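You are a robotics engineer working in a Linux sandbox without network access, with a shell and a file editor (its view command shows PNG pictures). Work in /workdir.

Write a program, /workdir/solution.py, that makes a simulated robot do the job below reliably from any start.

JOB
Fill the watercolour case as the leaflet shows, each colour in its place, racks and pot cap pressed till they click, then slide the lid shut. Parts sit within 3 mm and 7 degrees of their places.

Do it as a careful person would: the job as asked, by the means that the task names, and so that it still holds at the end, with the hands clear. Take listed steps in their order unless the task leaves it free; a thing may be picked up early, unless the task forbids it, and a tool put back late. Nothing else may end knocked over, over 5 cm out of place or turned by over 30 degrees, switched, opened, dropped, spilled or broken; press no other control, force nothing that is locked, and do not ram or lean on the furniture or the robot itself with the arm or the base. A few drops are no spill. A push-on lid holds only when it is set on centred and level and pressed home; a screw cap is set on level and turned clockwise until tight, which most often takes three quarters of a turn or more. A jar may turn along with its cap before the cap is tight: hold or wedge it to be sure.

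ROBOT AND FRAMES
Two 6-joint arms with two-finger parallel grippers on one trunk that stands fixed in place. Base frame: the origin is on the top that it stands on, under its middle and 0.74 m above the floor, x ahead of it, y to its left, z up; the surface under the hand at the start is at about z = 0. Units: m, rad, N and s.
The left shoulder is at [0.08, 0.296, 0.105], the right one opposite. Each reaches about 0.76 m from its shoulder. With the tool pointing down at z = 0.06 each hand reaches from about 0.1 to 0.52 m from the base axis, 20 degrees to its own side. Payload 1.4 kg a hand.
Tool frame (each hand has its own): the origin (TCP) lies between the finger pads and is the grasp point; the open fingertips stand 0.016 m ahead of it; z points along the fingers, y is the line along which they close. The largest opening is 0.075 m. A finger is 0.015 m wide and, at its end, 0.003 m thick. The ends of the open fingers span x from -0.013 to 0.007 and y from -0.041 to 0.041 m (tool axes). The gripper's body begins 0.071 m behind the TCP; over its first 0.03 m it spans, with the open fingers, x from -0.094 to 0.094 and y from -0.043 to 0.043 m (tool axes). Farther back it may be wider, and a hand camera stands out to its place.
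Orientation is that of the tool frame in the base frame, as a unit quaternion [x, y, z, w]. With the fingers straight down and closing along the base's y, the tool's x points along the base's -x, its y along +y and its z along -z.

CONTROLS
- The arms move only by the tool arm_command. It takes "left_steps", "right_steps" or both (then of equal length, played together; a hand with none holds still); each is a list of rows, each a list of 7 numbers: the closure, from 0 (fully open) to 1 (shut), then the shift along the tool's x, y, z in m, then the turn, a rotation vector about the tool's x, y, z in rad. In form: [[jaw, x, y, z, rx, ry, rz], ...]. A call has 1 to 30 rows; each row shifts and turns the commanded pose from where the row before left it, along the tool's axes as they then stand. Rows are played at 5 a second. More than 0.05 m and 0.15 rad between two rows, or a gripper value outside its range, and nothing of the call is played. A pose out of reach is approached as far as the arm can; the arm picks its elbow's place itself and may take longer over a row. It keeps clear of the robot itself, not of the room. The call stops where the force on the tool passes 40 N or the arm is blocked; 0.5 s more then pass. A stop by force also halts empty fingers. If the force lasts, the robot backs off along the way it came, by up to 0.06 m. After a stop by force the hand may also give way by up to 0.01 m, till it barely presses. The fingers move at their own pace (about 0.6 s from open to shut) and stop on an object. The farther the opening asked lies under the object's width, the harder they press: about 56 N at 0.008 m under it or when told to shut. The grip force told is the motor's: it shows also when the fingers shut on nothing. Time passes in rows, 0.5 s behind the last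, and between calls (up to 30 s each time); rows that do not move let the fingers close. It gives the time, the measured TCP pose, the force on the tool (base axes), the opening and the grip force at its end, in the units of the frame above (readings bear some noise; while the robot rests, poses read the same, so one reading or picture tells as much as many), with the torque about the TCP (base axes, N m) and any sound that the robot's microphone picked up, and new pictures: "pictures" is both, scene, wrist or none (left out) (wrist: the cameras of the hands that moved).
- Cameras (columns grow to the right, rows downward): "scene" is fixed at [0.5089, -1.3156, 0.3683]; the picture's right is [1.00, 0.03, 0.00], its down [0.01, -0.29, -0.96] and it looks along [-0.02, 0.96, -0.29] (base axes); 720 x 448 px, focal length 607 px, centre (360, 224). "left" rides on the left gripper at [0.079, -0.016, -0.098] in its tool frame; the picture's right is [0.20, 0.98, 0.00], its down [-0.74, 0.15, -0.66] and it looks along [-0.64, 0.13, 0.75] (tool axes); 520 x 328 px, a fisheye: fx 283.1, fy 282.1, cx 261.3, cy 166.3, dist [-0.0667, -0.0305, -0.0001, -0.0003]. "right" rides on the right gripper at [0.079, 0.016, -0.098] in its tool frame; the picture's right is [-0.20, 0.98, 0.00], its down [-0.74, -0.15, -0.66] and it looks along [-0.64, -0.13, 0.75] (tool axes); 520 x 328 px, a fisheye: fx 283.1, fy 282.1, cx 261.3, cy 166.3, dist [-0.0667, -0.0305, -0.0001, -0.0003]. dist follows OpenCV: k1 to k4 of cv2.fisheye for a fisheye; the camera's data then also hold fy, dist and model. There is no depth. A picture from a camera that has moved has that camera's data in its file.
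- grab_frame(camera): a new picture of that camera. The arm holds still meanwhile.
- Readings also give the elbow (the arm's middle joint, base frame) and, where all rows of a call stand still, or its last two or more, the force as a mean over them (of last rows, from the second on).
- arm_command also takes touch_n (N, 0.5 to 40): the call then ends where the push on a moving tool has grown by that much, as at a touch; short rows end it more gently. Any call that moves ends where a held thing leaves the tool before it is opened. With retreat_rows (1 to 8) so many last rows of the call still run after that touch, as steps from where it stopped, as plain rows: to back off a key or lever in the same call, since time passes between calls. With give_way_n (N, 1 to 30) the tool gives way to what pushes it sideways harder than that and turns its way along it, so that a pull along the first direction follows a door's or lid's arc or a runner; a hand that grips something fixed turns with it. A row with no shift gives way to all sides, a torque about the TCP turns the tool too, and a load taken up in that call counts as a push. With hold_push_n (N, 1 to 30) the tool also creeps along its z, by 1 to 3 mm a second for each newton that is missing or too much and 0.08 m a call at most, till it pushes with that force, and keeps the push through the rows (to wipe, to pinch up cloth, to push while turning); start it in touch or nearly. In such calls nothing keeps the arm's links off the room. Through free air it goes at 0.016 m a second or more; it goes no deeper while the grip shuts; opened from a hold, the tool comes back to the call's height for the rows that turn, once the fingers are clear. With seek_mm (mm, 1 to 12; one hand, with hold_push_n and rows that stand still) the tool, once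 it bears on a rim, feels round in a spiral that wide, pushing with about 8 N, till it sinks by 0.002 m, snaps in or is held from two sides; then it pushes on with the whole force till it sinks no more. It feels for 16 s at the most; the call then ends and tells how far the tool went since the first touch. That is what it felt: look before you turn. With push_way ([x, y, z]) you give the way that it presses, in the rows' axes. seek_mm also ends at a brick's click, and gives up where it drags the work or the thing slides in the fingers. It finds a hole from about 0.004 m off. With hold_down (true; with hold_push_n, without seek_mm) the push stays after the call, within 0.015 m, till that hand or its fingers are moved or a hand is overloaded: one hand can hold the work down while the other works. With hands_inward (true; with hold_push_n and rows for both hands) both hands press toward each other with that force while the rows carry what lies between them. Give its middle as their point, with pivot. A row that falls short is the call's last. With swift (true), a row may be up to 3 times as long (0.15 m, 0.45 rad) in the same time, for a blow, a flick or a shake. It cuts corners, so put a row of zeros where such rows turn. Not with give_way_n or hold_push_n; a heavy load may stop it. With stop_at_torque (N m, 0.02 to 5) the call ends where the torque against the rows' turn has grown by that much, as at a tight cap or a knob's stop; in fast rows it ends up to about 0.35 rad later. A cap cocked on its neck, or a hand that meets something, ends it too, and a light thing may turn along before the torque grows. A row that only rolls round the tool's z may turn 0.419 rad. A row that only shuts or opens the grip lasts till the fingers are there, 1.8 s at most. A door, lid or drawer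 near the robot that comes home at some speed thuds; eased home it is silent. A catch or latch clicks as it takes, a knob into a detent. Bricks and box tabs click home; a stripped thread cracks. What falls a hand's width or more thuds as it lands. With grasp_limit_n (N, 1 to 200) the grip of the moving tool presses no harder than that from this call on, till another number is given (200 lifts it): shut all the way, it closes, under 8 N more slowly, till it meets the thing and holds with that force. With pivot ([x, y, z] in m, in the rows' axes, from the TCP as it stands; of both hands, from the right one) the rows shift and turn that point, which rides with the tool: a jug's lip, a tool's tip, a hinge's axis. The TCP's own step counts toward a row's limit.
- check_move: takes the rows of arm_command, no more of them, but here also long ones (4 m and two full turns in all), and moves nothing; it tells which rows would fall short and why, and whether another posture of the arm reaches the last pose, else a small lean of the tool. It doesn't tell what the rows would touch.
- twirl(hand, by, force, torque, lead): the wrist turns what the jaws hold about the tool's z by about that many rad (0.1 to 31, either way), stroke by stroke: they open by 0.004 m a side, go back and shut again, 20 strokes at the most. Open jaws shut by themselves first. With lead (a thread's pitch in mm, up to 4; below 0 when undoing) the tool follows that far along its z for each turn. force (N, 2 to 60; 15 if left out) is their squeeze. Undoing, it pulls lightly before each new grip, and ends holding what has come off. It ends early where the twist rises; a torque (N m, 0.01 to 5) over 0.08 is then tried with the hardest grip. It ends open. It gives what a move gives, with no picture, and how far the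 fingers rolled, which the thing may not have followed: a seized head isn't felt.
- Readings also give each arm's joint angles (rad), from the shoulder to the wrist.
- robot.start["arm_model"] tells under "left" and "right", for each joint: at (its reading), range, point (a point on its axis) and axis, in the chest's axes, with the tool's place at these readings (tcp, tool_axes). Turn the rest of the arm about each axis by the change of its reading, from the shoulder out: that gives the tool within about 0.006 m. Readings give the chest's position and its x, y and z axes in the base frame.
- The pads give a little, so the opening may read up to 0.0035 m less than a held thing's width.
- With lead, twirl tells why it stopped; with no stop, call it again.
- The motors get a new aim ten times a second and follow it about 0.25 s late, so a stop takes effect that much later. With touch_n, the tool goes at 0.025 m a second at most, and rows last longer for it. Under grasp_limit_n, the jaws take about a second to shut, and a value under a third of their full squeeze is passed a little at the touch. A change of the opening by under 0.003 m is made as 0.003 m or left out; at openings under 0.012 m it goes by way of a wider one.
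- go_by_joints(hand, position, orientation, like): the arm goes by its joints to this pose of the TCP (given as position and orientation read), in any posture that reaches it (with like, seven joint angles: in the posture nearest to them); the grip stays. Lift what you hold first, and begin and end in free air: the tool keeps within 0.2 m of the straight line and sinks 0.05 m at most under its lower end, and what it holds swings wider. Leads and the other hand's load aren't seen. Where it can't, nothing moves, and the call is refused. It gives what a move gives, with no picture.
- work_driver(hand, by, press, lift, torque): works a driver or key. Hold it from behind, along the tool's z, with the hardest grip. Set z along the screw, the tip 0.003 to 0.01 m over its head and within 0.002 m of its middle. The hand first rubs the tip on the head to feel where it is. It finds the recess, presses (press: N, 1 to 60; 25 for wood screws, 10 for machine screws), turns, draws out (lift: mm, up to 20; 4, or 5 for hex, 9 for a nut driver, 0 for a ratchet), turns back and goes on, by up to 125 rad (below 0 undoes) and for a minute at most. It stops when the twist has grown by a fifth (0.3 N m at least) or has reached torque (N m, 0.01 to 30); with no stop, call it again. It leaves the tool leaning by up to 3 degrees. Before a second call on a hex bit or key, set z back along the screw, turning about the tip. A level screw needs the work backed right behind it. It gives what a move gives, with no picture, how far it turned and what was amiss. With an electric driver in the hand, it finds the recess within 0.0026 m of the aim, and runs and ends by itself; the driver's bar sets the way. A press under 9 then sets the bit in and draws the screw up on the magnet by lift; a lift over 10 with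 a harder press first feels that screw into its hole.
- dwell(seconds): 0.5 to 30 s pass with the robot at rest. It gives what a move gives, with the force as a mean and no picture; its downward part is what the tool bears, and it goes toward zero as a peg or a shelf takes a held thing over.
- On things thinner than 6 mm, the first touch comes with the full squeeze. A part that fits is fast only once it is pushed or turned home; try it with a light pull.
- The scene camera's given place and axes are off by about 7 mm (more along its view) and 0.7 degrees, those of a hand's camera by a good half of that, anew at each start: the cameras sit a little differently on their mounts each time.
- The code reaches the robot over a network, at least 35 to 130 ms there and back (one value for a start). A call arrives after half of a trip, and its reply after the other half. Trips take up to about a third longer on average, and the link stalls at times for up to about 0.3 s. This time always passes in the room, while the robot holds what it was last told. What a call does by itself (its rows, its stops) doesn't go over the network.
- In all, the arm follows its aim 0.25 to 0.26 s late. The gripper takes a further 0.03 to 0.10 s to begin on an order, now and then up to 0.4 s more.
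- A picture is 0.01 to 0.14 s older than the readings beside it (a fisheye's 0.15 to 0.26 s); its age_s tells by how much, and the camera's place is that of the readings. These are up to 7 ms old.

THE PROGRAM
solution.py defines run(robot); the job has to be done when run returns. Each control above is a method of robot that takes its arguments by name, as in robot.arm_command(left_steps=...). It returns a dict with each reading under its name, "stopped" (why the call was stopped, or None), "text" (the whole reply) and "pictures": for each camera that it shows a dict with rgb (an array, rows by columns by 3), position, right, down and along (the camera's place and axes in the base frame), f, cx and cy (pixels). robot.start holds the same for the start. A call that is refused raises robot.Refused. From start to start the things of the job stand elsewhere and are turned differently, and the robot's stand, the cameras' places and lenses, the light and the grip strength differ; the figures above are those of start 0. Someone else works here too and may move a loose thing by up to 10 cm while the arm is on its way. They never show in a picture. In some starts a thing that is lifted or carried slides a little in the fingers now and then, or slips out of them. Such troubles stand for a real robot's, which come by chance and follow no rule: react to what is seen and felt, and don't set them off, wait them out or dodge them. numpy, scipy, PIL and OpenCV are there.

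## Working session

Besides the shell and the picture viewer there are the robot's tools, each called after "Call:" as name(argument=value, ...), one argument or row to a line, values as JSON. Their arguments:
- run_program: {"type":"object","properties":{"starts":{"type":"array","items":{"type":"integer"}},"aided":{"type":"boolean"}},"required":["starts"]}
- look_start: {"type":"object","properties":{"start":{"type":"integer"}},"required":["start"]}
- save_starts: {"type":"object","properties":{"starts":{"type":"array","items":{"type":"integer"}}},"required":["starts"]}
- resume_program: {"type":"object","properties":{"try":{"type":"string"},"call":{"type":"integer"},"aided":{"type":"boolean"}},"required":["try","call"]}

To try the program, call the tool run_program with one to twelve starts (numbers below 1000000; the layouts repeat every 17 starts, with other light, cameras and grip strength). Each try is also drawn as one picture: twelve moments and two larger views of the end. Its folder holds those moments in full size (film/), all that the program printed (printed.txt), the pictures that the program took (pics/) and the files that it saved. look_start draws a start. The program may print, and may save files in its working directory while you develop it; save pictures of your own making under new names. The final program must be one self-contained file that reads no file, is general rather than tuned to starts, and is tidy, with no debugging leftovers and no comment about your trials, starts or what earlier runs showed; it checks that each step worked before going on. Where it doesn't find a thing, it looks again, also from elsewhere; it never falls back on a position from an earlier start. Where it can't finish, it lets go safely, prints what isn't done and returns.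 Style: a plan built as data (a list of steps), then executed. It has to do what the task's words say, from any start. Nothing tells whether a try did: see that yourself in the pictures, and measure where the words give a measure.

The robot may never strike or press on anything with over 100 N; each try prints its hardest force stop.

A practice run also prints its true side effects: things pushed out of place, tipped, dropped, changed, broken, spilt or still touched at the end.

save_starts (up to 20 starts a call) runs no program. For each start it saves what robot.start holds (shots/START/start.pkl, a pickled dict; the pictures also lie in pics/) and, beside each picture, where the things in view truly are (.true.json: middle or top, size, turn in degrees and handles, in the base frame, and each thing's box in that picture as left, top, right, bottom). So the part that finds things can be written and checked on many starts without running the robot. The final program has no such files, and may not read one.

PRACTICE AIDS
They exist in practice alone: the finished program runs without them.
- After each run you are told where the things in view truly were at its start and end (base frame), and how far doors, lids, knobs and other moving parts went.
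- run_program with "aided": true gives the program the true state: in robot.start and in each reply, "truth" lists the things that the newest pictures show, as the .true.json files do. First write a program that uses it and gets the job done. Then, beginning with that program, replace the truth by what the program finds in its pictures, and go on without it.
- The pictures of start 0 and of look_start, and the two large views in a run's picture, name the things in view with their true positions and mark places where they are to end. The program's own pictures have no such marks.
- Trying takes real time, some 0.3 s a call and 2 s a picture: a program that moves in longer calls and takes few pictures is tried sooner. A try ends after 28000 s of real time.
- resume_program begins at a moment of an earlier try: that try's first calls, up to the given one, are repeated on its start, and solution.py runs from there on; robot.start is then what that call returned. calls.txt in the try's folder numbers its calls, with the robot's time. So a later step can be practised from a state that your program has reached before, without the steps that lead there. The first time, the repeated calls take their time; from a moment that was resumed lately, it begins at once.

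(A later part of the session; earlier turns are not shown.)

```bash
cd /workdir && cat runs/038_start9/notes.txt; python t38.py 038 brush 405; cat > t46.py <<'E'
from dl import *
w=loadck('038','s17');room=w.room
print(case_gap(room,room.case.T),[ (p.kind.name,fmt(inv(room.bench)@p.T)) for p in room.parts if p.seat is None],[fmt(inv(room.bench)@b.T) for b in room.boards],fmt(inv(room.bench)@room.case.T))
print([a.name for a in w.hands],[a.q for a in room.arms],room.leaflet_doubt)
E
python t46.py
```

```text
397 == brush left True
399 spot brush None ['0.64', '0.66'] [0.6 2.3 1.7 | 0.7 0.1 0.5]
400 feel: seen 1.6 felt [4.6 4.6] [-0.7 -3.7 10. ]
401 spot brush None ['0.50'] [-2.3 0.2 0.1 | -0.3 -0.1 -0.1]
401 miss [-2.4 1.5 6.1 | 0.3 0.6 0.2]
402 miss [-2.4 1.4 3.9 | -0.0 0.2 -0.0]
403 miss [-2.0 1.8 1.9 | -0.1 0.1 0.0]
404 miss [0.5 0.6 2.7 | 0.1 0.6 0.3]
405 miss [0.0 1.0 1.9 | 0.1 0.5 0.2]
406 miss [-0.1 1.4 1.8 | 0.1 0.4 0.2]
407 gap 7.4 44.8 [0.3 1.3 2.7]
410 held score 0.32 n 32 [0.0 -1.1 0.9 | 0.0 0.0 0.1]
410 case score 0.83 n 421 [-0.7 -2.1 1.1 | -0.0 0.2 -0.2]
412 case score 0.85 n 369 [-0.3 0.1 0.4 | 0.2 0.3 0.1]
413 lay [[-0.8 -2.2  0.9]
 [-0.8 -1.8  1. ]] T(1.3 -0.5 0.0 y0 t5) [0.4 0.8 0.7]
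415 case score 0.90 n 381 [0.6 -0.3 1.4 | 0.3 0.3 -0.1]
416 lay [[ 0.2 -2.2  0.4]
 [ 0.2 -1.8  0.7]] T(2.7 -0.1 1.0 y0 t5) [0.3 0.1 0.4]
418 case score 0.86 n 389 [0.0 -1.0 1.5 | -0.0 0.2 0.0]
419 lay [[ 0.  -1.5  1.5]
 [ 0.  -1.1  1.6]] T(2.7 -0.1 2.0 y0 t5) [-0.2  0.6  1.3]
423 case score 0.72 n 445 [0.1 1.2 1.2 | 0.1 0.3 0.1]
423 SEATED 0.51 [-2.1 -0.7 0.1 | -0.3 -1.1 -0.1] T(2.7 -0.1 -3.0 y0 t11)
423 CHECKPOINT s17
405 case [352. 246.  26.] 31.0 0 | travel brush [-201.8 -248.5   18. ] y59.0 t11
406 case [352. 246.  26.] 31.0 0 | travel brush [-201.8 -248.5   18. ] y59.0 t11
407 case [352. 246.  26.] 31.0 0 | travel brush [-201.  -249.1   19. ] y59.0 t12
408 case [352. 246.  26.] 31.0 0 | travel brush [-209.9 -248.4   71. ] y59.0 t12
409 case [352. 246.  26.] 31.0 0 | travel brush [-37.9   2.9  86. ] y0.0 t4
410 case [352. 246.  26.] 31.0 0 | travel brush [-37.9   2.9  86. ] y0.0 t4
411 case [352. 246.  26.] 31.0 0 | travel brush [-34.    1.7  48. ] y-1.0 t4
412 case [352. 246.  26.] 31.0 0 | travel brush [-34.    1.7  48. ] y-1.0 t4
413 case [352. 246.  26.] 31.0 0 | travel brush [-40.   -0.5  34. ] y0.0 t5
414 case [352. 246.  26.] 31.0 0 | travel brush [-38.2  -1.5  43. ] y0.0 t5
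415 case [352. 246.  26.] 31.0 0 | travel brush [-38.2  -1.5  43. ] y0.0 t5
416 case [352. 246.  26.] 31.0 0 | travel brush [-38.6  -0.1  35. ] y0.0 t5
417 case [352. 246.  26.] 31.0 0 | travel brush [-35.7  -3.1  45. ] y0.0 t5
418 case [352. 246.  26.] 31.0 0 | travel brush [-35.7  -3.1  45. ] y0.0 t5
419 case [352. 246.  26.] 31.0 0 | travel brush [-38.6  -0.1  36. ] y0.0 t5
420 case [352. 246.  26.] 31.0 0 | travel brush [-38.6  -0.1  36. ] y0.0 t5
421 case [352. 246.  26.] 31.0 0 | travel brush [-38.6  -0.1  31. ] y0.0 t11
422 case [352. 246.  26.] 31.0 0 | travel brush [-38.6  -0.1  31. ] y0.0 t11
423 case [352. 246.  26.] 31.0 0 | travel brush [-38.6  -0.1  31. ] y0.0 t11
0.028548519975869602 [('lid', '(-95.7 -272.8 14.8 y91.0 t0.4)')] ['(-193.3 292.6 0.0 y1.6 t0.0)', '(-171.9 -315.1 0.0 y2.1 t0.0)'] (-188.1 4.8 0.0 y32.8 t0.0)
['left', 'right'] [array([-0.141 ,  0.0595,  1.8498,  1.2376,  0.0064,  0.7302]), array([ 1.2624, -0.7553,  2.1475,  1.2028,  0.0199, -0.0112])] (0.005, 0.005)
```

```bash
cd /workdir && ls runs/038_start9 runs/038_start9/film; python -c "
from PIL import Image
im=Image.open('runs/038_start9/film.png');print(im.size);w,h=im.size
im.crop((0,int(h*.58),w,h)).save('pics/a.png')"
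```

```text
runs/038_start9:
calls.txt
ck_s17.pkl
film
film.png
log.pkl
notes.txt
pics
printed.txt
solution.py

runs/038_start9/film:
00_647s.png
01_647s.png
02_684s.png
03_684s.png
04_720s.png
05_720s.png
06_760s.png
07_760s.png
08_802s.png
09_802s.png
10_807s.png
11_807s.png
(1280, 1000)
```

View /workdir/pics/a.png

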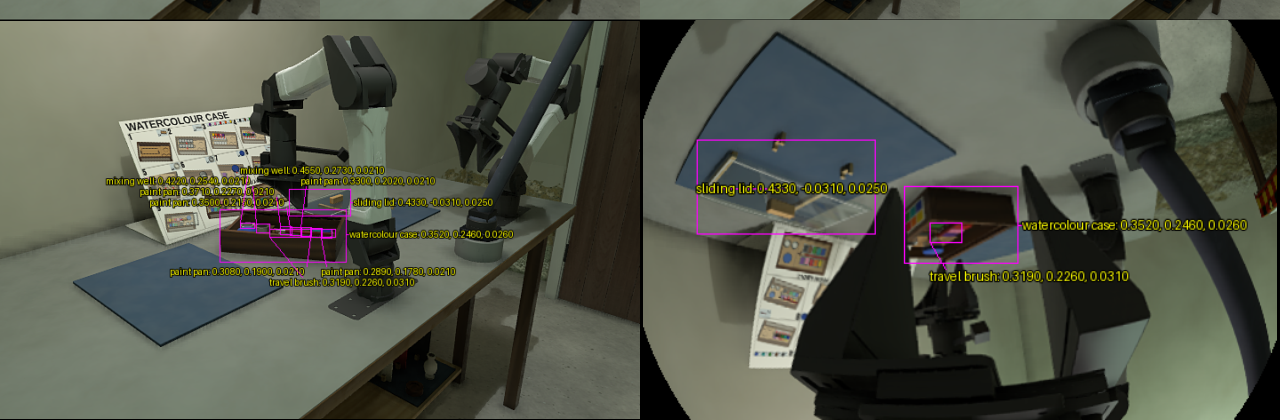

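```bash
cd /workdir && cat > t47.py <<'E'
from dl import *
V,L=views_of('038');ims=[]
for c in (399,401,410,423):
    v=V[c];T=[T for k,T,_ in v.e['parts'] if k=='brush'][0]
    if v.e['held']: T=v.tool@v.e['hold']
    if c==423: T=v.e['case']@shift(-.0386,0,.031)
    im=canvas(v,3,.8)
    p=paint_at(v,BRUSH_KIND,T)
    f=fit(v,brush_wire,T,(.002,.002,.001,.01,.01,.02),(8,6,4,2.5),p)
    w=brush_wire(apply(inv(f.T),v.eye));px=v.project(apply(f.T,w[:,:3]));t=unit(v.project(apply(f.T,w[:,:3]+1e-4*w[:,3:6]))-px);n=t[:,::-1]*(1,-1)
    o,s=edge_strength(v,px,n,w[:,6],3.5,v.blocked,p)
    for P,N,oo,ss,ok in zip(px,n,o,s,v.sees(px)):
        if ok:
            k=(ss*np.exp(-.5*(oo/2)**2)).argmax();cv2.circle(im,tuple(((P+.5)*3).astype(int)),1,(255,255,255),-1);cv2.circle(im,tuple(((P+N*oo[k]+.5)*3).astype(int)),2,(0,int(255*ss[k]),int(255-255*ss[k])),-1)
    print(c,p,f.score,mm(between(T,f.T)));ims.append(im[:640,630:1030])
sheet(ims,4)
w=loadck('038','s17');room=w.room
places = room.bench @ flat(*combinations(np.arange(-0.46, -0.08, 0.02), around(0.6, 0.02), np.arange(0, 360, 7.5) * DEG))
places=places[case_gap(room,places)>.012];print(len(places))
for a in w.hands:
    c=entry_costs(room,a,places);print(np.isfinite(c).sum(),c.min(),fmt(inv(room.bench)@places[c.argmin()]),case_gap(room,slide(room.case.T,places[c.argmin()]))/MM)
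E
python t47.py
```

```text
bash:  7156 Killed                     python t47.py
```

View /workdir/pics/a.png

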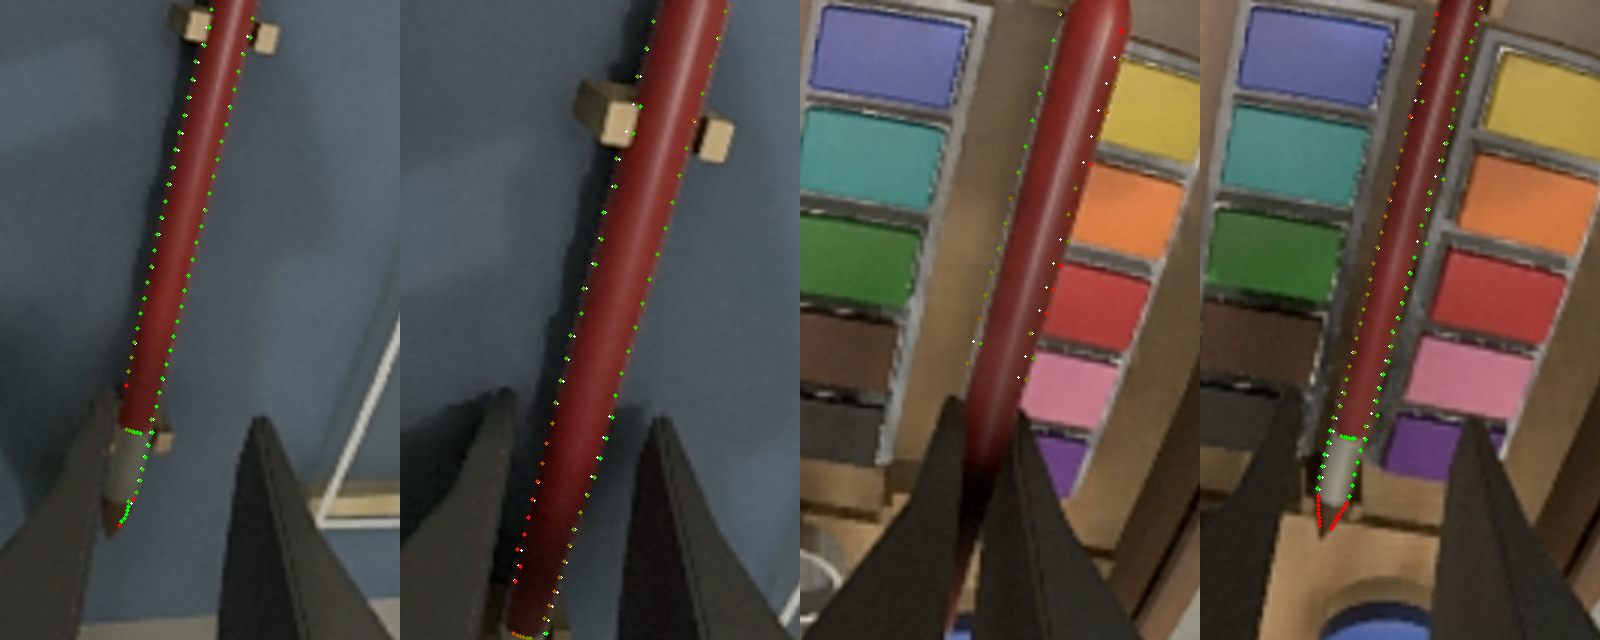

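```bash
cd /workdir && python - <<'E'
p='/workdir/src/j_slides.py';s=open(p).read()
a=s.index("def plan_gap");b=s.index("def case_gap")
s=s[:a]+'''def plan_gap(room, poses, outline, boxes):
    """Seen from above, how far an outline at each pose stays from boxes, the robot, the leaflet and the table's edge."""
    depth, width = np.array(room.leaflet_doubt) / MM
    boxes = boxes + [(pose(arm.root), *upright(*FOOT / MM)) for arm in room.arms] + [(np.eye(4), *upright(70, 70, 0))]
    boxes.append((room.leaflet, (-depth, -LEAFLET_WIDTH - width, 0), (300, LEAFLET_WIDTH + width, 0)))
    gaps, size = np.full(len(poses), 0.03), norm(outline).max() + 0.03
    for T, low, high, sign in [(*box, 1) for box in boxes] + [(room.bench, (-550, -700), (WALL / MM, 700), -1)]:
        def gap(points):
            return sign * box_distance(points[..., :2], MM * np.array(low[:2]), MM * np.array(high[:2]))
        near = (gaps > -0.01) & (gap(apply(inv(T), poses[:, :3, 3])) < size)
        gaps[near] = np.minimum(gaps[near], gap(apply(inv(T) @ poses[near], outline)).min(-1))
    return gaps


'''+s[b:]
s=s.replace("plan_gap(room, apply(poses, CASE_RIM), room.furniture()[:2] + loose)","plan_gap(room, poses, CASE_RIM, room.furniture()[:2] + loose)")
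s=s.replace('''    rim = apply(poses[chosen] @ lid_at(CASE_LENGTH + 10), LID_KIND.rim[:len(LID_KIND.rim) // 2:3])
    gaps = np.minimum(plan_gap(room, rim, [(room.boards[1].T, *box) for box in BRUSH_RESTS]),''','''    rests = [(room.boards[1].T, *box) for box in BRUSH_RESTS]
    gaps = np.minimum(plan_gap(room, poses[chosen] @ lid_at(CASE_LENGTH + 10), CASE_RIM, rests),''')
s=s.replace("case_gap(room, start) - 0.002","case_gap(room, places[:1])[0] - 0.002")
open(p,'w').write(s)
p='/workdir/src/b_vision.py';s=open(p).read()
s=s.replace("tip - 0.4 * side, WARM, 1.5), edge(tip + 0.4 * side, end + side, WARM, 1.5)])","tip - 0.2 * side, ANY, 2.5), edge(tip + 0.2 * side, end + side, ANY, 2.5)])")
open(p,'w').write(s)
p='/workdir/src/l_plan.py';s=open(p).read()
s=s.replace("(-41.3, 0, 34)","(-41.3, 0, 31)")
open(p,'w').write(s)
p='/workdir/src/k_worker.py';s=open(p).read()
s=s.replace('''        self.spot_held(arm, view)
        seat = self.spot_case(view) @ step.T
        arm.glide(*(seat @ shift(0.006, 0, z) @ equal @ inv(arm.hold) for z in (0.03, 0.014)), still=2)''','''        seat = self.spot_case(view) @ step.T
        arm.glide(*(seat @ shift(0.006, 0, z) @ equal @ inv(arm.hold) for z in (0.033, 0.015)), still=2)''')
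s=s.replace("((0.003, 0.012), (0, 0.006), (0, 0))","((0.003, 0.012), (0, 0.006), (-0.002, 0.001))")
s=s.replace("np.abs(off[:, :2]).max() < 0.0012","np.abs(off[:, 1]).max() < 0.0015")
open(p,'w').write(s)
E
./build.sh; cat > t47.py <<'E'
from dl import *
w=loadck('038','s17');room=w.room
places = room.bench @ flat(*combinations(np.arange(-0.46, -0.08, 0.02), around(0.6, 0.02), np.arange(0, 360, 7.5) * DEG))
t0=time.time();places=places[case_gap(room,places)>.012];print(len(places),time.time()-t0)
for a in w.hands:
    c=entry_costs(room,a,places);print(np.isfinite(c).sum(),c.min(),fmt(inv(room.bench)@places[c.argmin()]),case_gap(room,slide(room.case.T,places[c.argmin()]))/MM)
print(case_path(room,w.hands)[0].name)
E
python t47.py
```

```text
1830 0.5647790431976318
2 0.8487363202285964 (-440.0 560.0 0.0 y-90.0 t0.0) [  28.5485   22.9777   17.5092   12.1413    6.8724    1.7007   -3.3758   -8.3591  -13.2511  -18.054   -22.77    -27.4014  -31.9505  -36.4197  -40.8114  -45.1283
  -49.3728  -53.5477  -57.6556  -61.6993  -69.3001  -77.0517  -83.7173  -89.6279  -96.5032 -101.2587 -107.6737 -111.2893 -117.2549 -119.7515 -125.2821 -126.9775
 -131.8005 -131.8542 -131.8159 -130.8252 -129.189  -131.0963 -130.3281 -130.2689 -128.5386 -131.9094 -128.7039 -129.0147 -131.3273 -127.6357 -130.9829 -126.1319
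 -121.1824 -116.1358 -110.9938 -105.7579 -100.5979  -96.5288  -92.3995  -88.2073  -83.9495  -79.6233  -75.2263  -70.7558  -66.2095  -60.2905  -54.2754  -48.2159
  -43.6838  -39.0673  -34.3642  -29.5721  -24.6889  -19.7123  -14.6404   -9.3629   -2.7042    4.1827   12.6746   12.    ]
0 inf (-460.0 -560.0 0.0 y90.0 t0.0) [ 28.5485  30.      30.      30.      22.9907  13.4287   3.8987  -5.599  -15.0643 -24.4969 -33.8968 -43.2636 -52.5973 -53.6925 -59.3517 -63.4328 -63.743  -68.7248
 -72.3625 -71.9309 -76.4718 -79.4999 -78.3726 -82.473  -84.9658 -83.1916 -86.6166 -88.8881 -86.518  -88.7985 -91.256  -88.4885 -88.9229 -90.5121 -89.2454 -86.903
 -87.5924 -87.9188 -84.9498 -82.4223 -81.8111 -80.8236 -74.9366 -69.0216 -63.0789 -57.1089 -51.112  -45.0885 -39.0386 -32.9629 -26.8616 -20.7352 -14.584  -35.9859
 -33.7685 -34.0286 -36.1944 -32.7483 -24.1479 -14.4319  -5.3084   4.5413  11.7874  16.8823  12.    ]Traceback (most recent call last):
  File "/workdir/t47.py", line 7, in <module>
    print(case_path(room,w.hands)[0].name)
          ~~~~~~~~~^^^^^^^^^^^^^^
  File "/workdir/lib.py", line 1780, in case_path
    raise Trouble("there is no room for the lid")
lib.Trouble: there is no room for the lid
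```

```bash
cd /workdir && python - <<'E'
p='/workdir/src/g_room.py';s=open(p).read()
a=s.index("    def park(self, arm):")
s=s[:a]+'''    def parked(self, arm):
        """The angles that fold an arm over its base, turned away from the other one if there is room."""
        goals = PARKED + np.outer(arm.side * np.array([1.4, 1.7, 1.1, 2, 0.7, 2.3, 0.3, 0, -0.4, -0.8]), np.eye(6)[0])
        return goals[np.argmax([min(self.high_gap(arm.outline(q)), HEADROOM) for q in goals])]
'''
s=s.replace("other.outline(np.r_[other.q[0], PARKED[1:]] if planning else other.q)","other.outline(self.parked(other) if planning else other.q)")
open(p,'w').write(s)
p='/workdir/src/k_worker.py';s=open(p).read()
s=s.replace("self.room.park(self.busy)","self.room.travel(self.busy, self.room.parked(self.busy))")
open(p,'w').write(s)
E
./build.sh; cat > t47.py <<'E'
from dl import *
w=loadck('038','s17');room=w.room
t0=time.time();a,p=case_path(room,w.hands);print(a.name,len(p),time.time()-t0,fmt(inv(room.bench)@p[-1]))
from t19 import getroom
for s in range(17):
    room,arms=getroom(s);print(s,[(room.parked(a)[0],round(room.clearance(a,room.parked(a),.075,planning=True),3)) for a in room.arms])
E
python t47.py; ./build.sh dev.py x14.py
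```

```text
right 36 0.5149703025817871 (-280.0 -20.0 0.0 y-105.0 t0.0)
0 [(np.float64(2.3), np.float64(0.035)), (np.float64(-1.4), np.float64(0.05))]
1 [(np.float64(1.4), np.float64(0.026)), (np.float64(-1.4), np.float64(0.065))]
2 [(np.float64(1.4), np.float64(0.071)), (np.float64(-1.4), np.float64(0.046))]
3 [(np.float64(1.7), np.float64(0.035)), (np.float64(-1.4), np.float64(0.042))]
4 [(np.float64(2.3), np.float64(0.048)), (np.float64(-1.4), np.float64(0.044))]
5 [(np.float64(1.7), np.float64(0.021)), (np.float64(-1.4), np.float64(0.037))]
6 [(np.float64(1.7), np.float64(0.026)), (np.float64(-1.4), np.float64(0.027))]
7 [(np.float64(1.4), np.float64(0.039)), (np.float64(-1.4), np.float64(0.035))]
8 [(np.float64(1.4), np.float64(0.041)), (np.float64(-1.4), np.float64(0.065))]
9 [(np.float64(1.4), np.float64(0.063)), (np.float64(-1.4), np.float64(0.031))]
10 [(np.float64(1.7), np.float64(0.033)), (np.float64(-1.4), np.float64(0.054))]
11 [(np.float64(1.4), np.float64(0.074)), (np.float64(-1.4), np.float64(0.069))]
12 [(np.float64(1.4), np.float64(0.03)), (np.float64(-1.4), np.float64(0.043))]
13 [(np.float64(1.4), np.float64(0.036)), (np.float64(-1.4), np.float64(0.044))]
14 [(np.float64(1.4), np.float64(0.048)), (np.float64(-1.4), np.float64(0.044))]
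15 [(np.float64(1.7), np.float64(0.045)), (np.float64(-1.4), np.float64(0.041))]
16 [(np.float64(2.0), np.float64(0.048)), (np.float64(-1.4), np.float64(0.048))]
```

Call:
resume_program(
  try="037_start9",
  call=397,
  aided=true,
)

```text
start 9: the program ran to its end; ended at 856 s after 44 calls; force stops 0; side effects: paints lid is still touched; picture: runs/039_start9/film.png
truly, at the start (base frame, m): watercolour case middle [0.352, 0.247, 0.026], turned 31.0 degrees; paint pan middle [0.197, 0.564, 0.012], turned -104.0 degrees; paint pan middle [0.349, 0.553, 0.013], turned 13.0 degrees; paint pan middle [0.203, 0.408, 0.013], turned 91.0 degrees; paint pan middle [0.376, 0.617, 0.013], turned -70.0 degrees; paint pan middle [0.272, 0.468, 0.013], turned -49.0 degrees; paint pan middle [0.508, 0.417, 0.013], turned -50.0 degrees; paint pan middle [0.204, 0.655, 0.013], turned -19.0 degrees; paint pan middle [0.453, 0.657, 0.013], turned -177.0 degrees; paint pan middle [0.132, 0.432, 0.007], turned -85.0 degrees; paint pan middle [0.407, 0.492, 0.013], turned -74.0 degrees; mixing well middle [0.254, -0.013, 0.015], turned 78.0 degrees; mixing well middle [0.117, -0.051, 0.009], turned 151.0 degrees; rinsing pot middle [0.131, -0.177, 0.012], turned 52.0 degrees; travel brush middle [0.307, -0.071, 0.018], turned -90.0 degrees; sliding lid middle [0.433, -0.031, 0.025], turned 89.0 degrees
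truly, at the end (base frame, m): watercolour case middle [0.251, 0.219, 0.026], turned -102.0 degrees; paint pan middle [0.295, 0.302, 0.021], turned 78.0 degrees; paint pan middle [0.29, 0.278, 0.021], turned -102.0 degrees; paint pan middle [0.285, 0.254, 0.021], turned -102.0 degrees; paint pan middle [0.28, 0.231, 0.021], turned 78.0 degrees; paint pan middle [0.275, 0.208, 0.021], turned 78.0 degrees; paint pan middle [0.244, 0.312, 0.021], turned 78.0 degrees; paint pan middle [0.239, 0.289, 0.021], turned -102.0 degrees; paint pan middle [0.234, 0.265, 0.021], turned 78.0 degrees; paint pan middle [0.229, 0.241, 0.021], turned 78.0 degrees; paint pan middle [0.225, 0.218, 0.021], turned 79.0 degrees; mixing well middle [0.209, 0.162, 0.021], turned -21.0 degrees; mixing well middle [0.201, 0.125, 0.021], turned 34.0 degrees; rinsing pot middle [0.261, 0.132, 0.024], turned -36.0 degrees; travel brush middle [0.259, 0.256, 0.031], turned -102.0 degrees; sliding lid middle [0.192, -0.048, 0.09], turned 78.0 degrees
File "solution.py", line 2204, in run | experiment(w) | File "solution.py", line 2241, in experiment | w.spot_held(arm, view); w.spot_case(view) | File "solution.py", line 1933, in spot_case | raise Trouble("the case is not where it was") | <run_path>.Trouble: the case is not where it was |
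```

```bash
cd /workdir && cat runs/039_start9/notes.txt | tail -32; python vw.py 039 | head -1; python - <<'E'
from vw import *
V,_=views_of('039');print(list(V)[-6:])
import os;os.system('python vw.py 039 %s -s 1.2 -c 3'%' '.join(map(str,list(V)[-6:])))
E
```

```text
401 miss [-1.9 1.9 6.0 | -0.1 0.8 -0.4]
402 miss [-1.4 2.0 3.0 | -0.3 0.3 0.2]
403 miss [0.1 0.4 3.1 | 0.1 0.5 0.3]
404 miss [-0.5 1.7 1.7 | -0.1 0.3 0.1]
405 miss [-0.2 1.0 2.3 | 0.1 0.3 0.1]
406 miss [-1.2 2.0 0.5 | 0.1 0.3 0.1]
407 gap 7.4 43.1 [0.9 0.3 3.9]
410 case score 0.70 n 413 [-0.4 -2.4 1.5 | 0.2 0.3 -0.3]
412 case score 0.84 n 397 [-0.1 0.4 1.0 | 0.3 0.2 0.3]
413 lay [[-3.5 -1.5  1.4]
 [-3.5 -1.5  1.2]] T(1.9 0.4 0.0 y0 t35) [1.6 2.3 1.9]
415 case score 0.69 n 408 [1.3 -1.2 1.8 | 0.0 0.1 -0.1]
416 lay [[-2.6 -1.   0.9]
 [-2.6 -0.6  0.7]] T(3.6 -0.7 1.0 y0 t36) [-0.6  1.1  1.6]
420 case score 0.80 n 359 [0.4 1.0 1.7 | 0.3 0.2 0.1]
420 SEATED 0.75 [2.1 -0.2 1.6 | -0.7 3.1 -0.7] T(3.6 -0.7 0.0 y0 t34)
420 CHECKPOINT s17
420 drag case 36 36 left
422 case score 0.84 n 328 [-1.2 -0.1 0.0 | 0.4 0.2 -0.2]
424 gap 9.9
430 case score 0.86 n 296 [-0.0 0.6 1.8 | -0.6 0.0 0.2]
430 CHECKPOINT placed
430 [np.float64(-0.15475531072458937), np.float64(0.3658265867606256)]
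433 spot lid None ['0.75'] [-0.6 -2.9 1.9 | 0.5 -0.2 2.3]
434 feel: seen 2.7 felt [14.3 14.3] [ 2.7  0.4 13.8]
435 spot lid None ['0.57'] [-0.1 -3.8 -1.7 | -0.6 -0.1 -0.3]
435 miss [-1.8 1.0 3.1 | 0.5 -0.8 -0.0]
436 miss [-0.6 -0.8 -0.6 | -0.0 -0.1 -0.2]
437 gap 13.4 59.3 [-0.5 -1.  -0.6]
439 held score 0.53 n 101 [-2.7 -0.3 -0.9 | -0.4 -0.1 0.2]
441 held score 0.60 n 100 [-3.6 -0.4 2.3 | 0.5 -0.4 -0.7]
441 case score 0.40 n 10 [0.2 1.2 2.5 | 0.1 -0.1 0.2]
[399, 401, 410, 412, 415, 420, 422, 430, 433, 435, 439, 441]
[399, 401, 410, 412, 415, 420, 422, 430, 433, 435, 439, 441]
[422, 430, 433, 435, 439, 441]
```

View /workdir/pics/a.png

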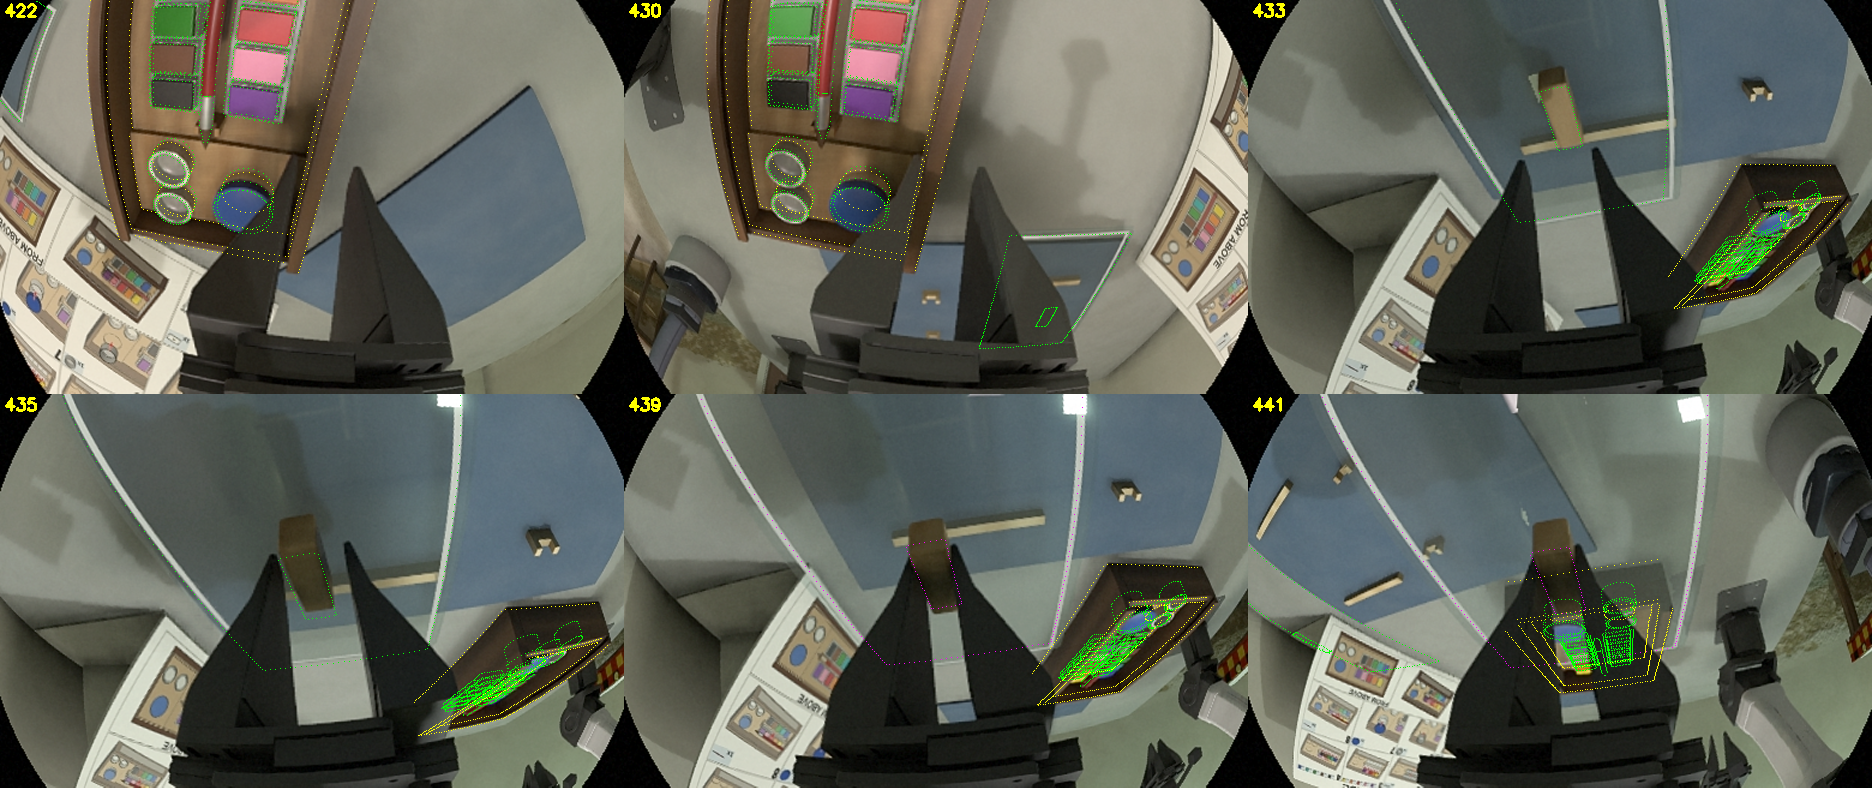

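```bash
cd /workdir && cat > t48.py <<'E'
from dl import *
V,L=views_of('039');ims=[]
for c,(u,r) in ((441,(0,0)),(441,(310,0)),(441,(290,130)),(433,(200,90)),(433,(60,0)),(430,(310,170))):
    v=V[c];im=canvas(v,4,.8);ims.append(im[4*r:4*(r+120),4*(u+(50 if (c,u)==(441,0) else 0)):][:,:600])
sheet(ims,3)
E
python t48.py
```

```text
(no output)
```

View /workdir/pics/a.png

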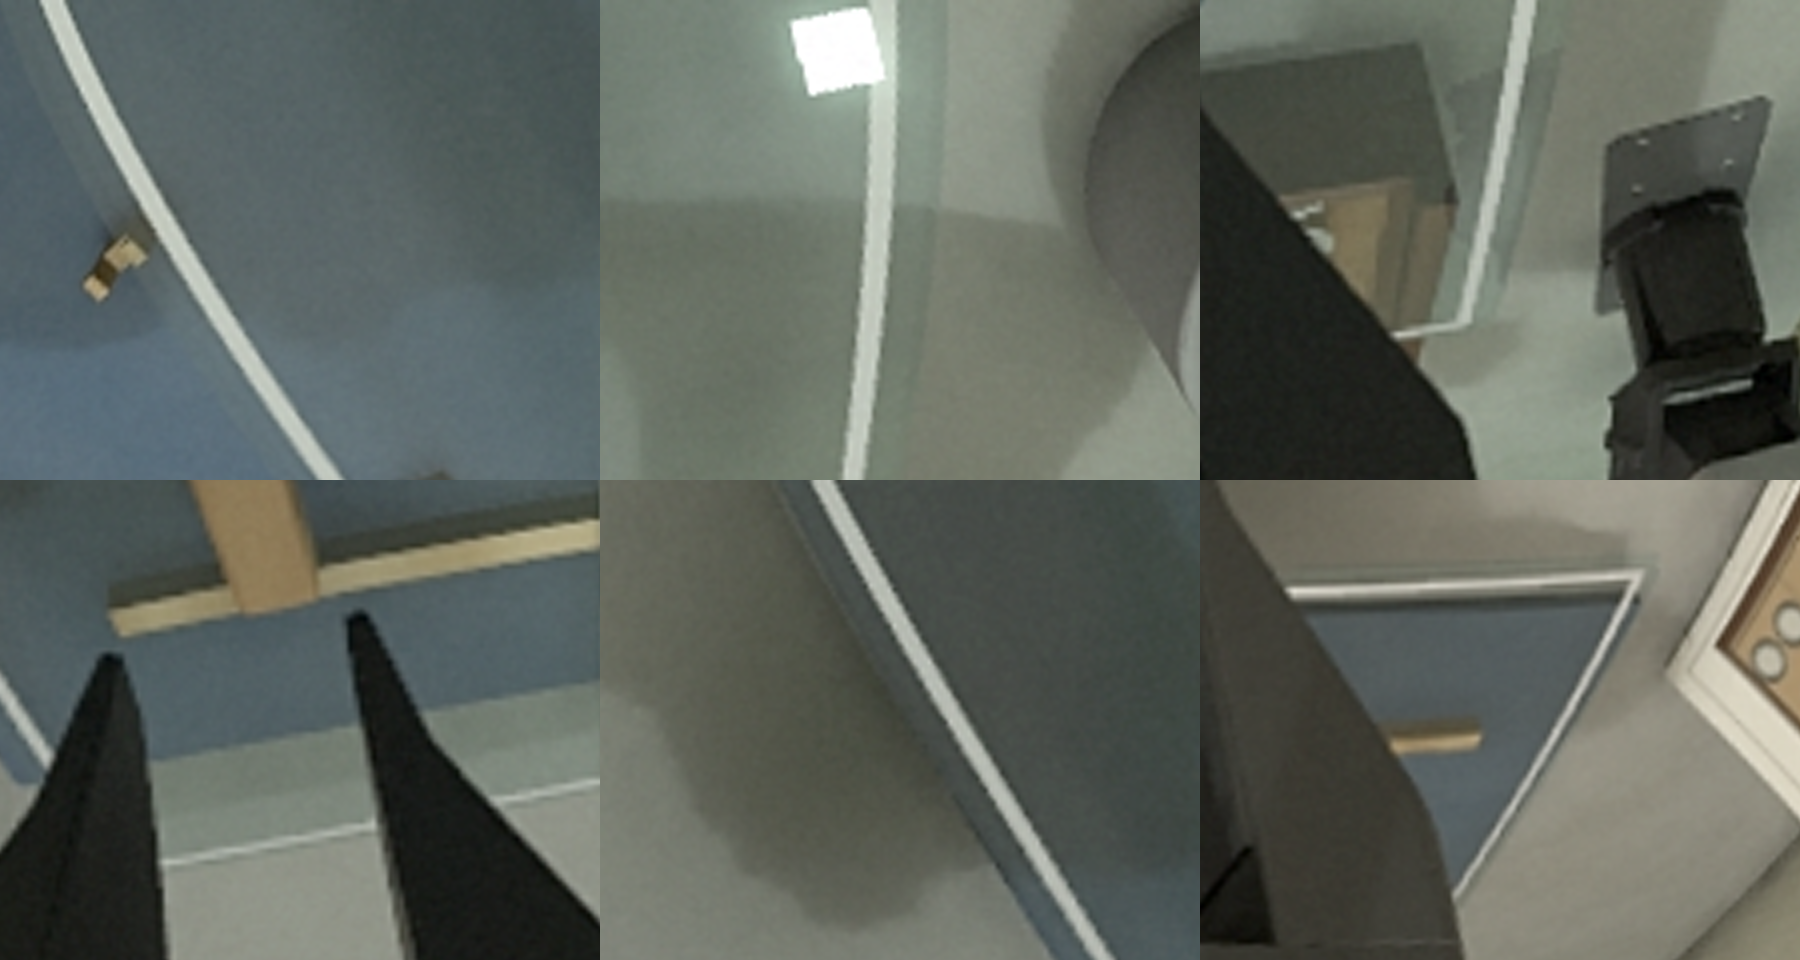

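```bash
cd /workdir && sed -n 50,80p dbg.py; cat > t48.py <<'E'
from dl import *
V,L=views_of('039');ims=[]
def make(P,extra):
    def w(eye,up=UP):
        p={k:v/MM for k,v in P.items()}
        h=np.vstack([loop(rectangle(p['hx'],p['hy'],21),ANY,2)])
        base=loop(rectangle(p['hx'],p['hy'],p['t']),ANY,1);base=base[facing(base,eye)]
        return np.vstack([loop(rectangle(p['x']+p['w'],p['y']+p['w'],p['z']),BRIGHT,4),loop(rectangle(p['x']-p['w'],p['y']-p['w'],p['z'])[::-1],BRIGHT,4),h,base,loop(rectangle(123.5,68.5,p['e']),ANY,6)])
    return w
P={k:v*MM for k,v in dict(x=118.5,y=61.6,w=1.5,z=4.4,hx=22,hy=7,t=4,e=3).items()}
G=[]
for c in (433,435,439,441):
    v=V[c];T=[T for k,T,_ in v.e['parts'] if k=='lid'][0]
    if v.e['held']: T=v.tool@v.e['hold']
    T=fit(v,make(P,0),T,(.004,.003,.003,.02,.02,.03),(14,10,6,4,3)).T
    G.append(dict(T0=T,spread=(.004,.003,.003,.02,.02,.03),items=[(v,None,None,0)]))
r=bundle(G,make,P,list(P));print(r)
P=r[0] if isinstance(r,tuple) else r
for g in G:
    v=g['items'][0][0];im=canvas(v,1.8,.8);overlay(im,v,make(P,0),g['T'],1.8);ims.append(im[:450]);print(mm(between(np.eye(4),inv(v.tool)@g['T']@shift(z=.012)@rot_z(np.pi)@rot_y(-15*DEG)@DOWN@pose(-PAD))),fit(v,make(P,0),g['T'],(.004,.003,.003,.02,.02,.03),(3,2)).score)
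sheet(ims,2)
E
python t48.py
```

```text
                    K.append((ac*(apply(T,w2[:,:3])-pts)).sum(1)/1e-4 if len(w2)==len(w) else 0*J[:,0])
                K=np.array(K).T;sees=v.sees(px,bl)
                if sees.sum()<4: continue
                o,s=edge_strength(v,px,n,w[:,6],reach+1,bl,paint);s=s*np.exp(-.5*(o/(reach/2.))**2);b=s.argmax(1);r=np.arange(len(b));W=s[r,b]*sees/.5**2;o=o[r,b]
                A=A+J.T@(J*W[:,None]);B+=J.T@(K*W[:,None]);a+=J.T@(W*o);H+=K.T@(K*W[:,None]);g+=K.T@(W*o);sq.append((W@o**2,W.sum()));sc.append(W.sum()*.25/sees.sum())
            H-=B.T@np.linalg.solve(A,B);g-=B.T@np.linalg.solve(A,a);keep.append((G,A,B,a))
        d=np.linalg.solve(H,g)*(it>=start)
        for nm,x in zip(names,d): P[nm]+=x
        for G,A,B,a in keep: G['T']=nudge(G['T'],np.linalg.solve(A,a-B@d))
    print('rms px %.2f score %.2f n %d'%(np.sqrt(np.sum(sq,0)[0]/np.sum(sq,0)[1]),np.mean(sc),len(sc)),' '.join('%s=%.2f(%.2f)'%(n,P[n],s) for n,s in zip(names,np.sqrt(np.diag(np.linalg.inv(H))))))
    return P
rms px 0.35 score 0.76 n 4 x=0.12(3.00) y=0.06(0.00) w=0.00(0.00) z=0.00(0.00) hx=0.02(3.00) hy=0.01(0.00) t=0.00(0.00) e=0.00(0.00)
{'x': np.float64(0.11865572336221121), 'y': np.float64(0.06155410119059542), 'w': np.float64(0.0016894350206227062), 'z': np.float64(0.003425960840641193), 'hx': np.float64(0.02117080509989466), 'hy': np.float64(0.006648155986157481), 't': np.float64(0.004586762132478855), 'e': np.float64(0.002047547874175255)}
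[6.0 1.6 48.9 | -0.0 -1.0 -3.1] 0.7550439801241122
[1.1 -1.1 -1.7 | -0.3 0.5 -0.2] 0.7572342772768423
[-2.2 -0.4 0.7 | -0.1 -0.8 -0.1] 0.723542553891644
[-2.1 -0.7 0.6 | -0.4 -0.7 0.1] 0.7324995837360984
```

View /workdir/pics/a.png

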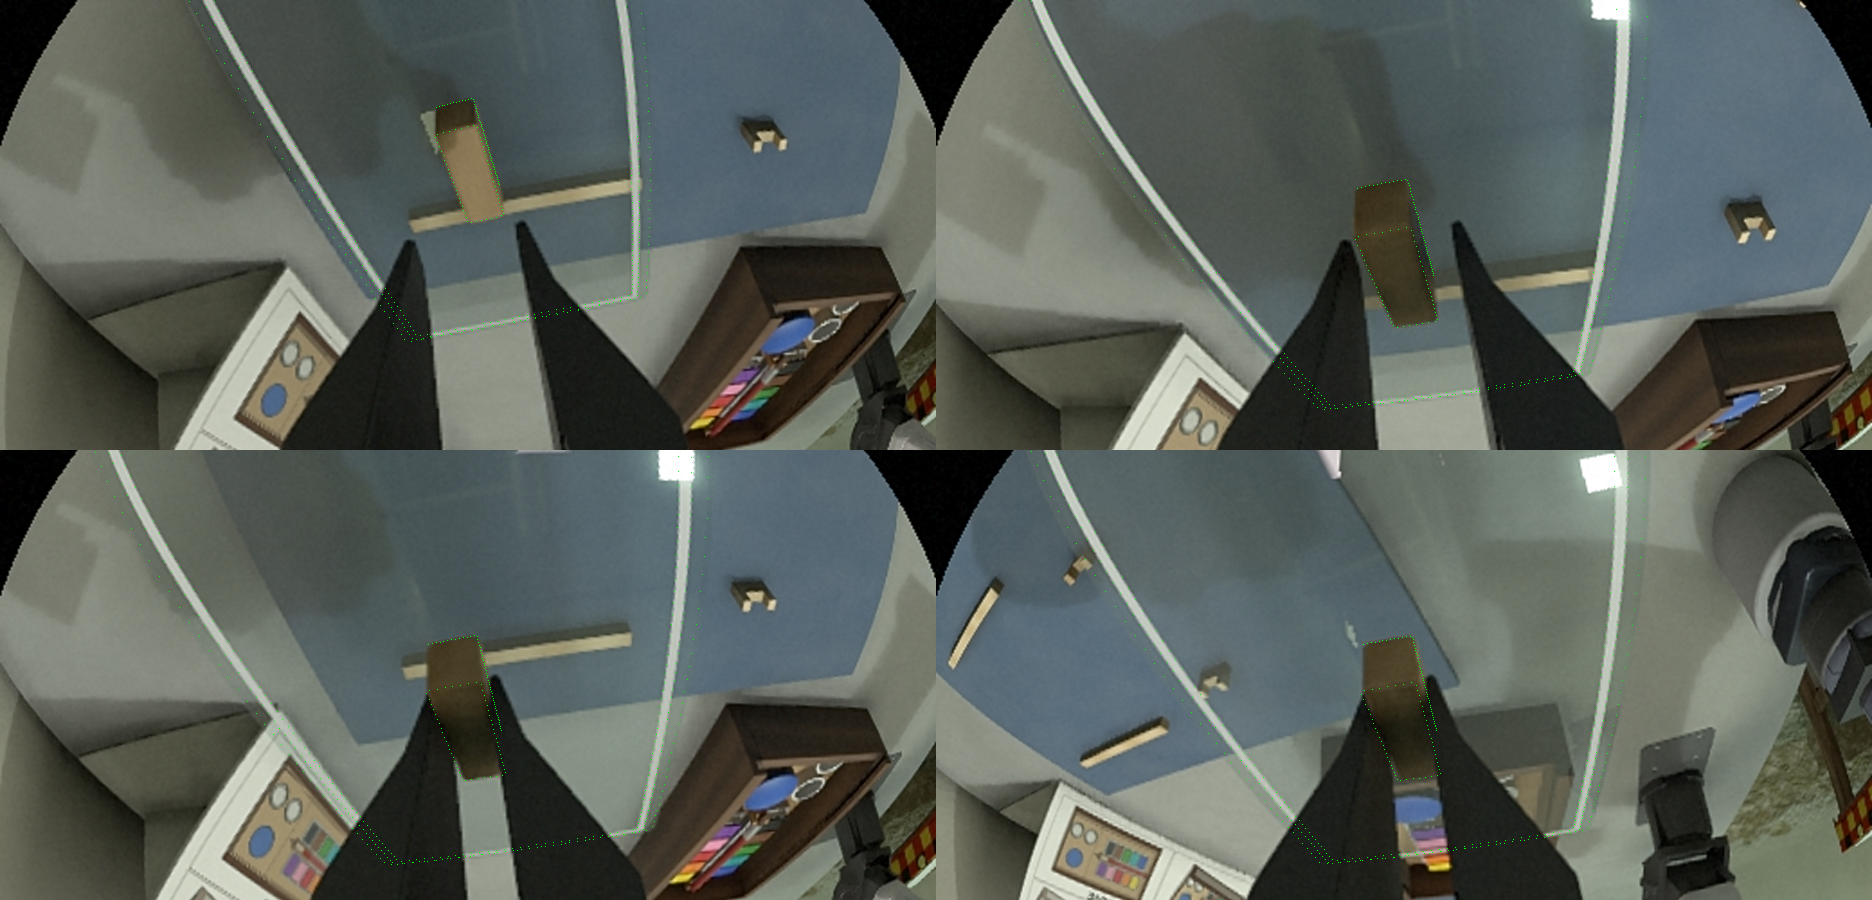

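```bash
cd /workdir && python - <<'E'
s=open('t48.py').read()
s=s.replace("p={k:v/MM for k,v in P.items()}","p=P").replace("P={k:v*MM for k,v in dict(x=118.5,y=61.6,w=1.5,z=4.4,hx=22,hy=7,t=4,e=3).items()}","P=dict(x=118.5,y=61.6,w=1.6,z=3.5,hx=21.4,hy=7,t=3.5,e=3)")
s=s.replace("r=bundle(G,make,P,list(P));print(r)","r=bundle(G,make,P,list(P),reaches=(4,3,3,2,2,2,2,2,2))")
s=s.replace("loop(rectangle(p['hx'],p['hy'],21),ANY,2)","loop(rectangle(p['hx'],p['hy'],21),ANY,2.07)").replace("ANY,1)","ANY,1.07)").replace("BRIGHT,4)","BRIGHT,4.1)")
open('t48.py','w').write(s)
E
python t48.py
```

```text
rms px 0.33 score 0.78 n 4 x=119.98(0.42) y=60.71(0.13) w=1.67(0.01) z=1.77(0.22) hx=20.33(0.11) hy=6.46(0.03) t=4.86(0.15) e=1.34(0.20)
[8.3 2.0 44.7 | 0.2 -0.7 -3.1] 0.7618196803343193
[3.9 -0.4 -5.3 | 0.1 0.6 -0.3] 0.7634058107097592
[0.7 0.0 -3.1 | -0.0 -0.6 -0.1] 0.7359681261074051
[0.8 -0.1 -3.2 | -0.1 -0.7 -0.0] 0.8059980230715053
```

```bash
cd /workdir && sed -i "s/r=bundle(G,make,P,list(P),/r=bundle(G,make,P,[k for k in P if k!='hy'],/; s/loop(rectangle(123.5,68.5,p\['e'\]),ANY,6)/loop(rectangle(123.5,68.5,p['z']-.2),ANY,6)/" t48.py && python t48.py; sed -i 's/hy=7/hy=6.75/' t48.py; python t48.py
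```

```text
rms px 0.35 score 0.77 n 4 x=120.26(0.23) y=60.92(0.04) w=1.67(0.01) z=2.53(0.19) hx=21.44(0.10) t=6.85(0.14) e=3.00(3.00)
[7.5 1.9 46.3 | 0.1 -0.6 -3.1] 0.7365923421245573
[4.0 -0.9 -4.4 | -0.3 0.6 -0.2] 0.7529792220582656
[0.7 -0.4 -2.0 | -0.3 -0.6 -0.0] 0.7300775443714971
[0.8 -0.5 -2.1 | -0.4 -0.7 0.0] 0.7891369193911575
rms px 0.33 score 0.78 n 4 x=120.24(0.23) y=60.89(0.04) w=1.67(0.01) z=2.37(0.18) hx=21.20(0.10) t=6.32(0.14) e=3.00(3.00)
[7.6 1.9 46.0 | 0.2 -0.6 -3.1] 0.7629989135378088
[3.9 -0.7 -4.5 | -0.1 0.6 -0.2] 0.7628466744161612
[0.6 -0.2 -2.2 | -0.2 -0.6 -0.1] 0.7312199239166273
[0.6 -0.3 -2.3 | -0.2 -0.7 -0.0] 0.8021895705546886
```

```bash
cd /workdir && python - <<'E'
p='/workdir/src/b_vision.py';s=open(p).read()
a=s.index("LID, LID_LINE, HANDLE");b=s.index("# A finger's outline")
s=s[:a]+'''LID, LID_BAND, HANDLE = (123.5, 68.5, 3.6), (119.3, 61.2), (21.4, 7, 21)


def lid_wire(eye, up=UP):
    """The clear lid shows by its handle and a white band, which from afar is a mere line."""
    band = [loop(rectangle(*LID_BAND, LID[2]), LINE)]
    if norm(eye) < 0.22:
        band = [loop(rectangle(*np.add(LID_BAND, 1.65 * side), LID[2])[::side], BRIGHT) for side in (1, -1)]
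    return np.vstack(band + [loop(rectangle(*HANDLE), ANY, 2)])


'''+s[b:]
open(p,'w').write(s)
p='/workdir/src/k_worker.py';s=open(p).read()
s=s.replace("for part in room.parts if part not in racks])","for part in room.parts if part not in racks and part.kind is not LID_KIND])")
s=s.replace('''            arm.glide(shift(z=0.01) @ arm.tool, still=2)
        self.let_go(arm, move.grasp.opening + 0.004)''','''            arm.glide(shift(z=0.01) @ arm.tool, still=2)
        arm.glide(seat @ shift(-0.009, 0, 0.001) @ equal @ inv(arm.hold), pace=0.006)
        self.let_go(arm, move.grasp.width + 0.008)''')
open(p,'w').write(s)
E
./build.sh; cat > t49.py <<'E'
from dl import *
w=loadck('039','placed');room=w.room;L,R=room.arms
C=room.case.T;target=apply(C,MM*np.array([128,-67,45]))
hold=inv(shift(z=.012)@rot_z(np.pi)@rot_y(-15*DEG)@DOWN@pose(-PAD))
others=np.vstack([R.outline(inverse(R.root,C@lid_at(x,0,z)@inv(hold))) for x,z in((140,0),(80,0),(20,25),(140,40))])
R.motor=room.parked(R)
rng=np.random.default_rng(0);best=[]
for it in range(40):
    q=rng.uniform(JOINT_LOW,JOINT_HIGH,(100000,6));q[:,0]=rng.uniform(-2.3,-.3,len(q))
    cam=forward(L.root,q)@L.mount;d=target-cam[:,:3,3];r=norm(d);dl=unit(d)@C[:3,:3]
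    loc=np.einsum('nij,ni->nj',cam[:,:3,:3],d)
    ok=(r<.17)&(dl[:,2]>-.6)&(dl[:,2]<.05)&(dl[:,0]<0.3)&(dl[:,1]>0.3)&(loc[:,2]>.6*r)
    q,loc,r,dl=q[ok],loc[ok],r[ok],dl[ok]
    if not len(q): continue
    ok=L.probe.sees(L.probe.project(apply(L.probe.T,loc)));q,r,dl=q[ok],r[ok],dl[ok]
    if not len(q): continue
    g=np.minimum(room.clearance(L,q,0.,None,room.boxes()+[(C,(100,-70,0),(400,70,60))]),ball_gap(placed(forward(L.root,q),hand_balls(1,0)),others))
    best+=[(rr,gg,qq,d) for rr,gg,qq,d in zip(r,g,q,dl) if gg>.012]
for b in sorted(best,key=lambda b:b[0])[:8]: print(b)
E
python t49.py
```

```text
(np.float64(0.07181891003453066), np.float64(0.01727085201450841), array([-1.5219, -0.9531,  2.8492,  0.7058,  1.1912,  1.6915]), array([-0.2631,  0.8965, -0.3565]))
(np.float64(0.0733460666358412), np.float64(0.014817302178635153), array([-1.6083, -0.6667,  2.7444,  0.9736,  1.2673,  1.7887]), array([0.1196, 0.9921, 0.0371]))
(np.float64(0.08029729739746948), np.float64(0.012627246007816575), array([-1.5114, -0.8434,  2.7768,  0.8141,  1.1489,  1.9442]), array([-0.4116,  0.7464, -0.523 ]))
(np.float64(0.10032261568485892), np.float64(0.013231745701847618), array([-1.7952, -0.7484,  2.8969, -0.1613,  0.8547,  0.0738]), array([0.122 , 0.9924, 0.0166]))
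(np.float64(0.10334017833894116), np.float64(0.013610292782238532), array([-1.6344, -0.5664,  2.6791,  0.1462,  0.4527,  0.0436]), array([ 0.1906,  0.9667, -0.1706]))
(np.float64(0.10744995697129009), np.float64(0.01671010445495299), array([-1.9163, -0.5655,  2.7792,  0.0657,  1.1069,  0.1442]), array([ 0.2689,  0.9632, -0.0059]))
(np.float64(0.11138757460882465), np.float64(0.023052827062711476), array([-2.0026, -0.676 ,  2.9168, -0.3281,  1.099 , -0.0349]), array([ 0.0765,  0.9971, -0.0048]))
(np.float64(0.11884578673192678), np.float64(0.026280966150181), array([-2.0539, -1.0343,  3.0101, -0.2095,  1.091 , -0.0046]), array([ 0.2001,  0.979 , -0.0398]))
```

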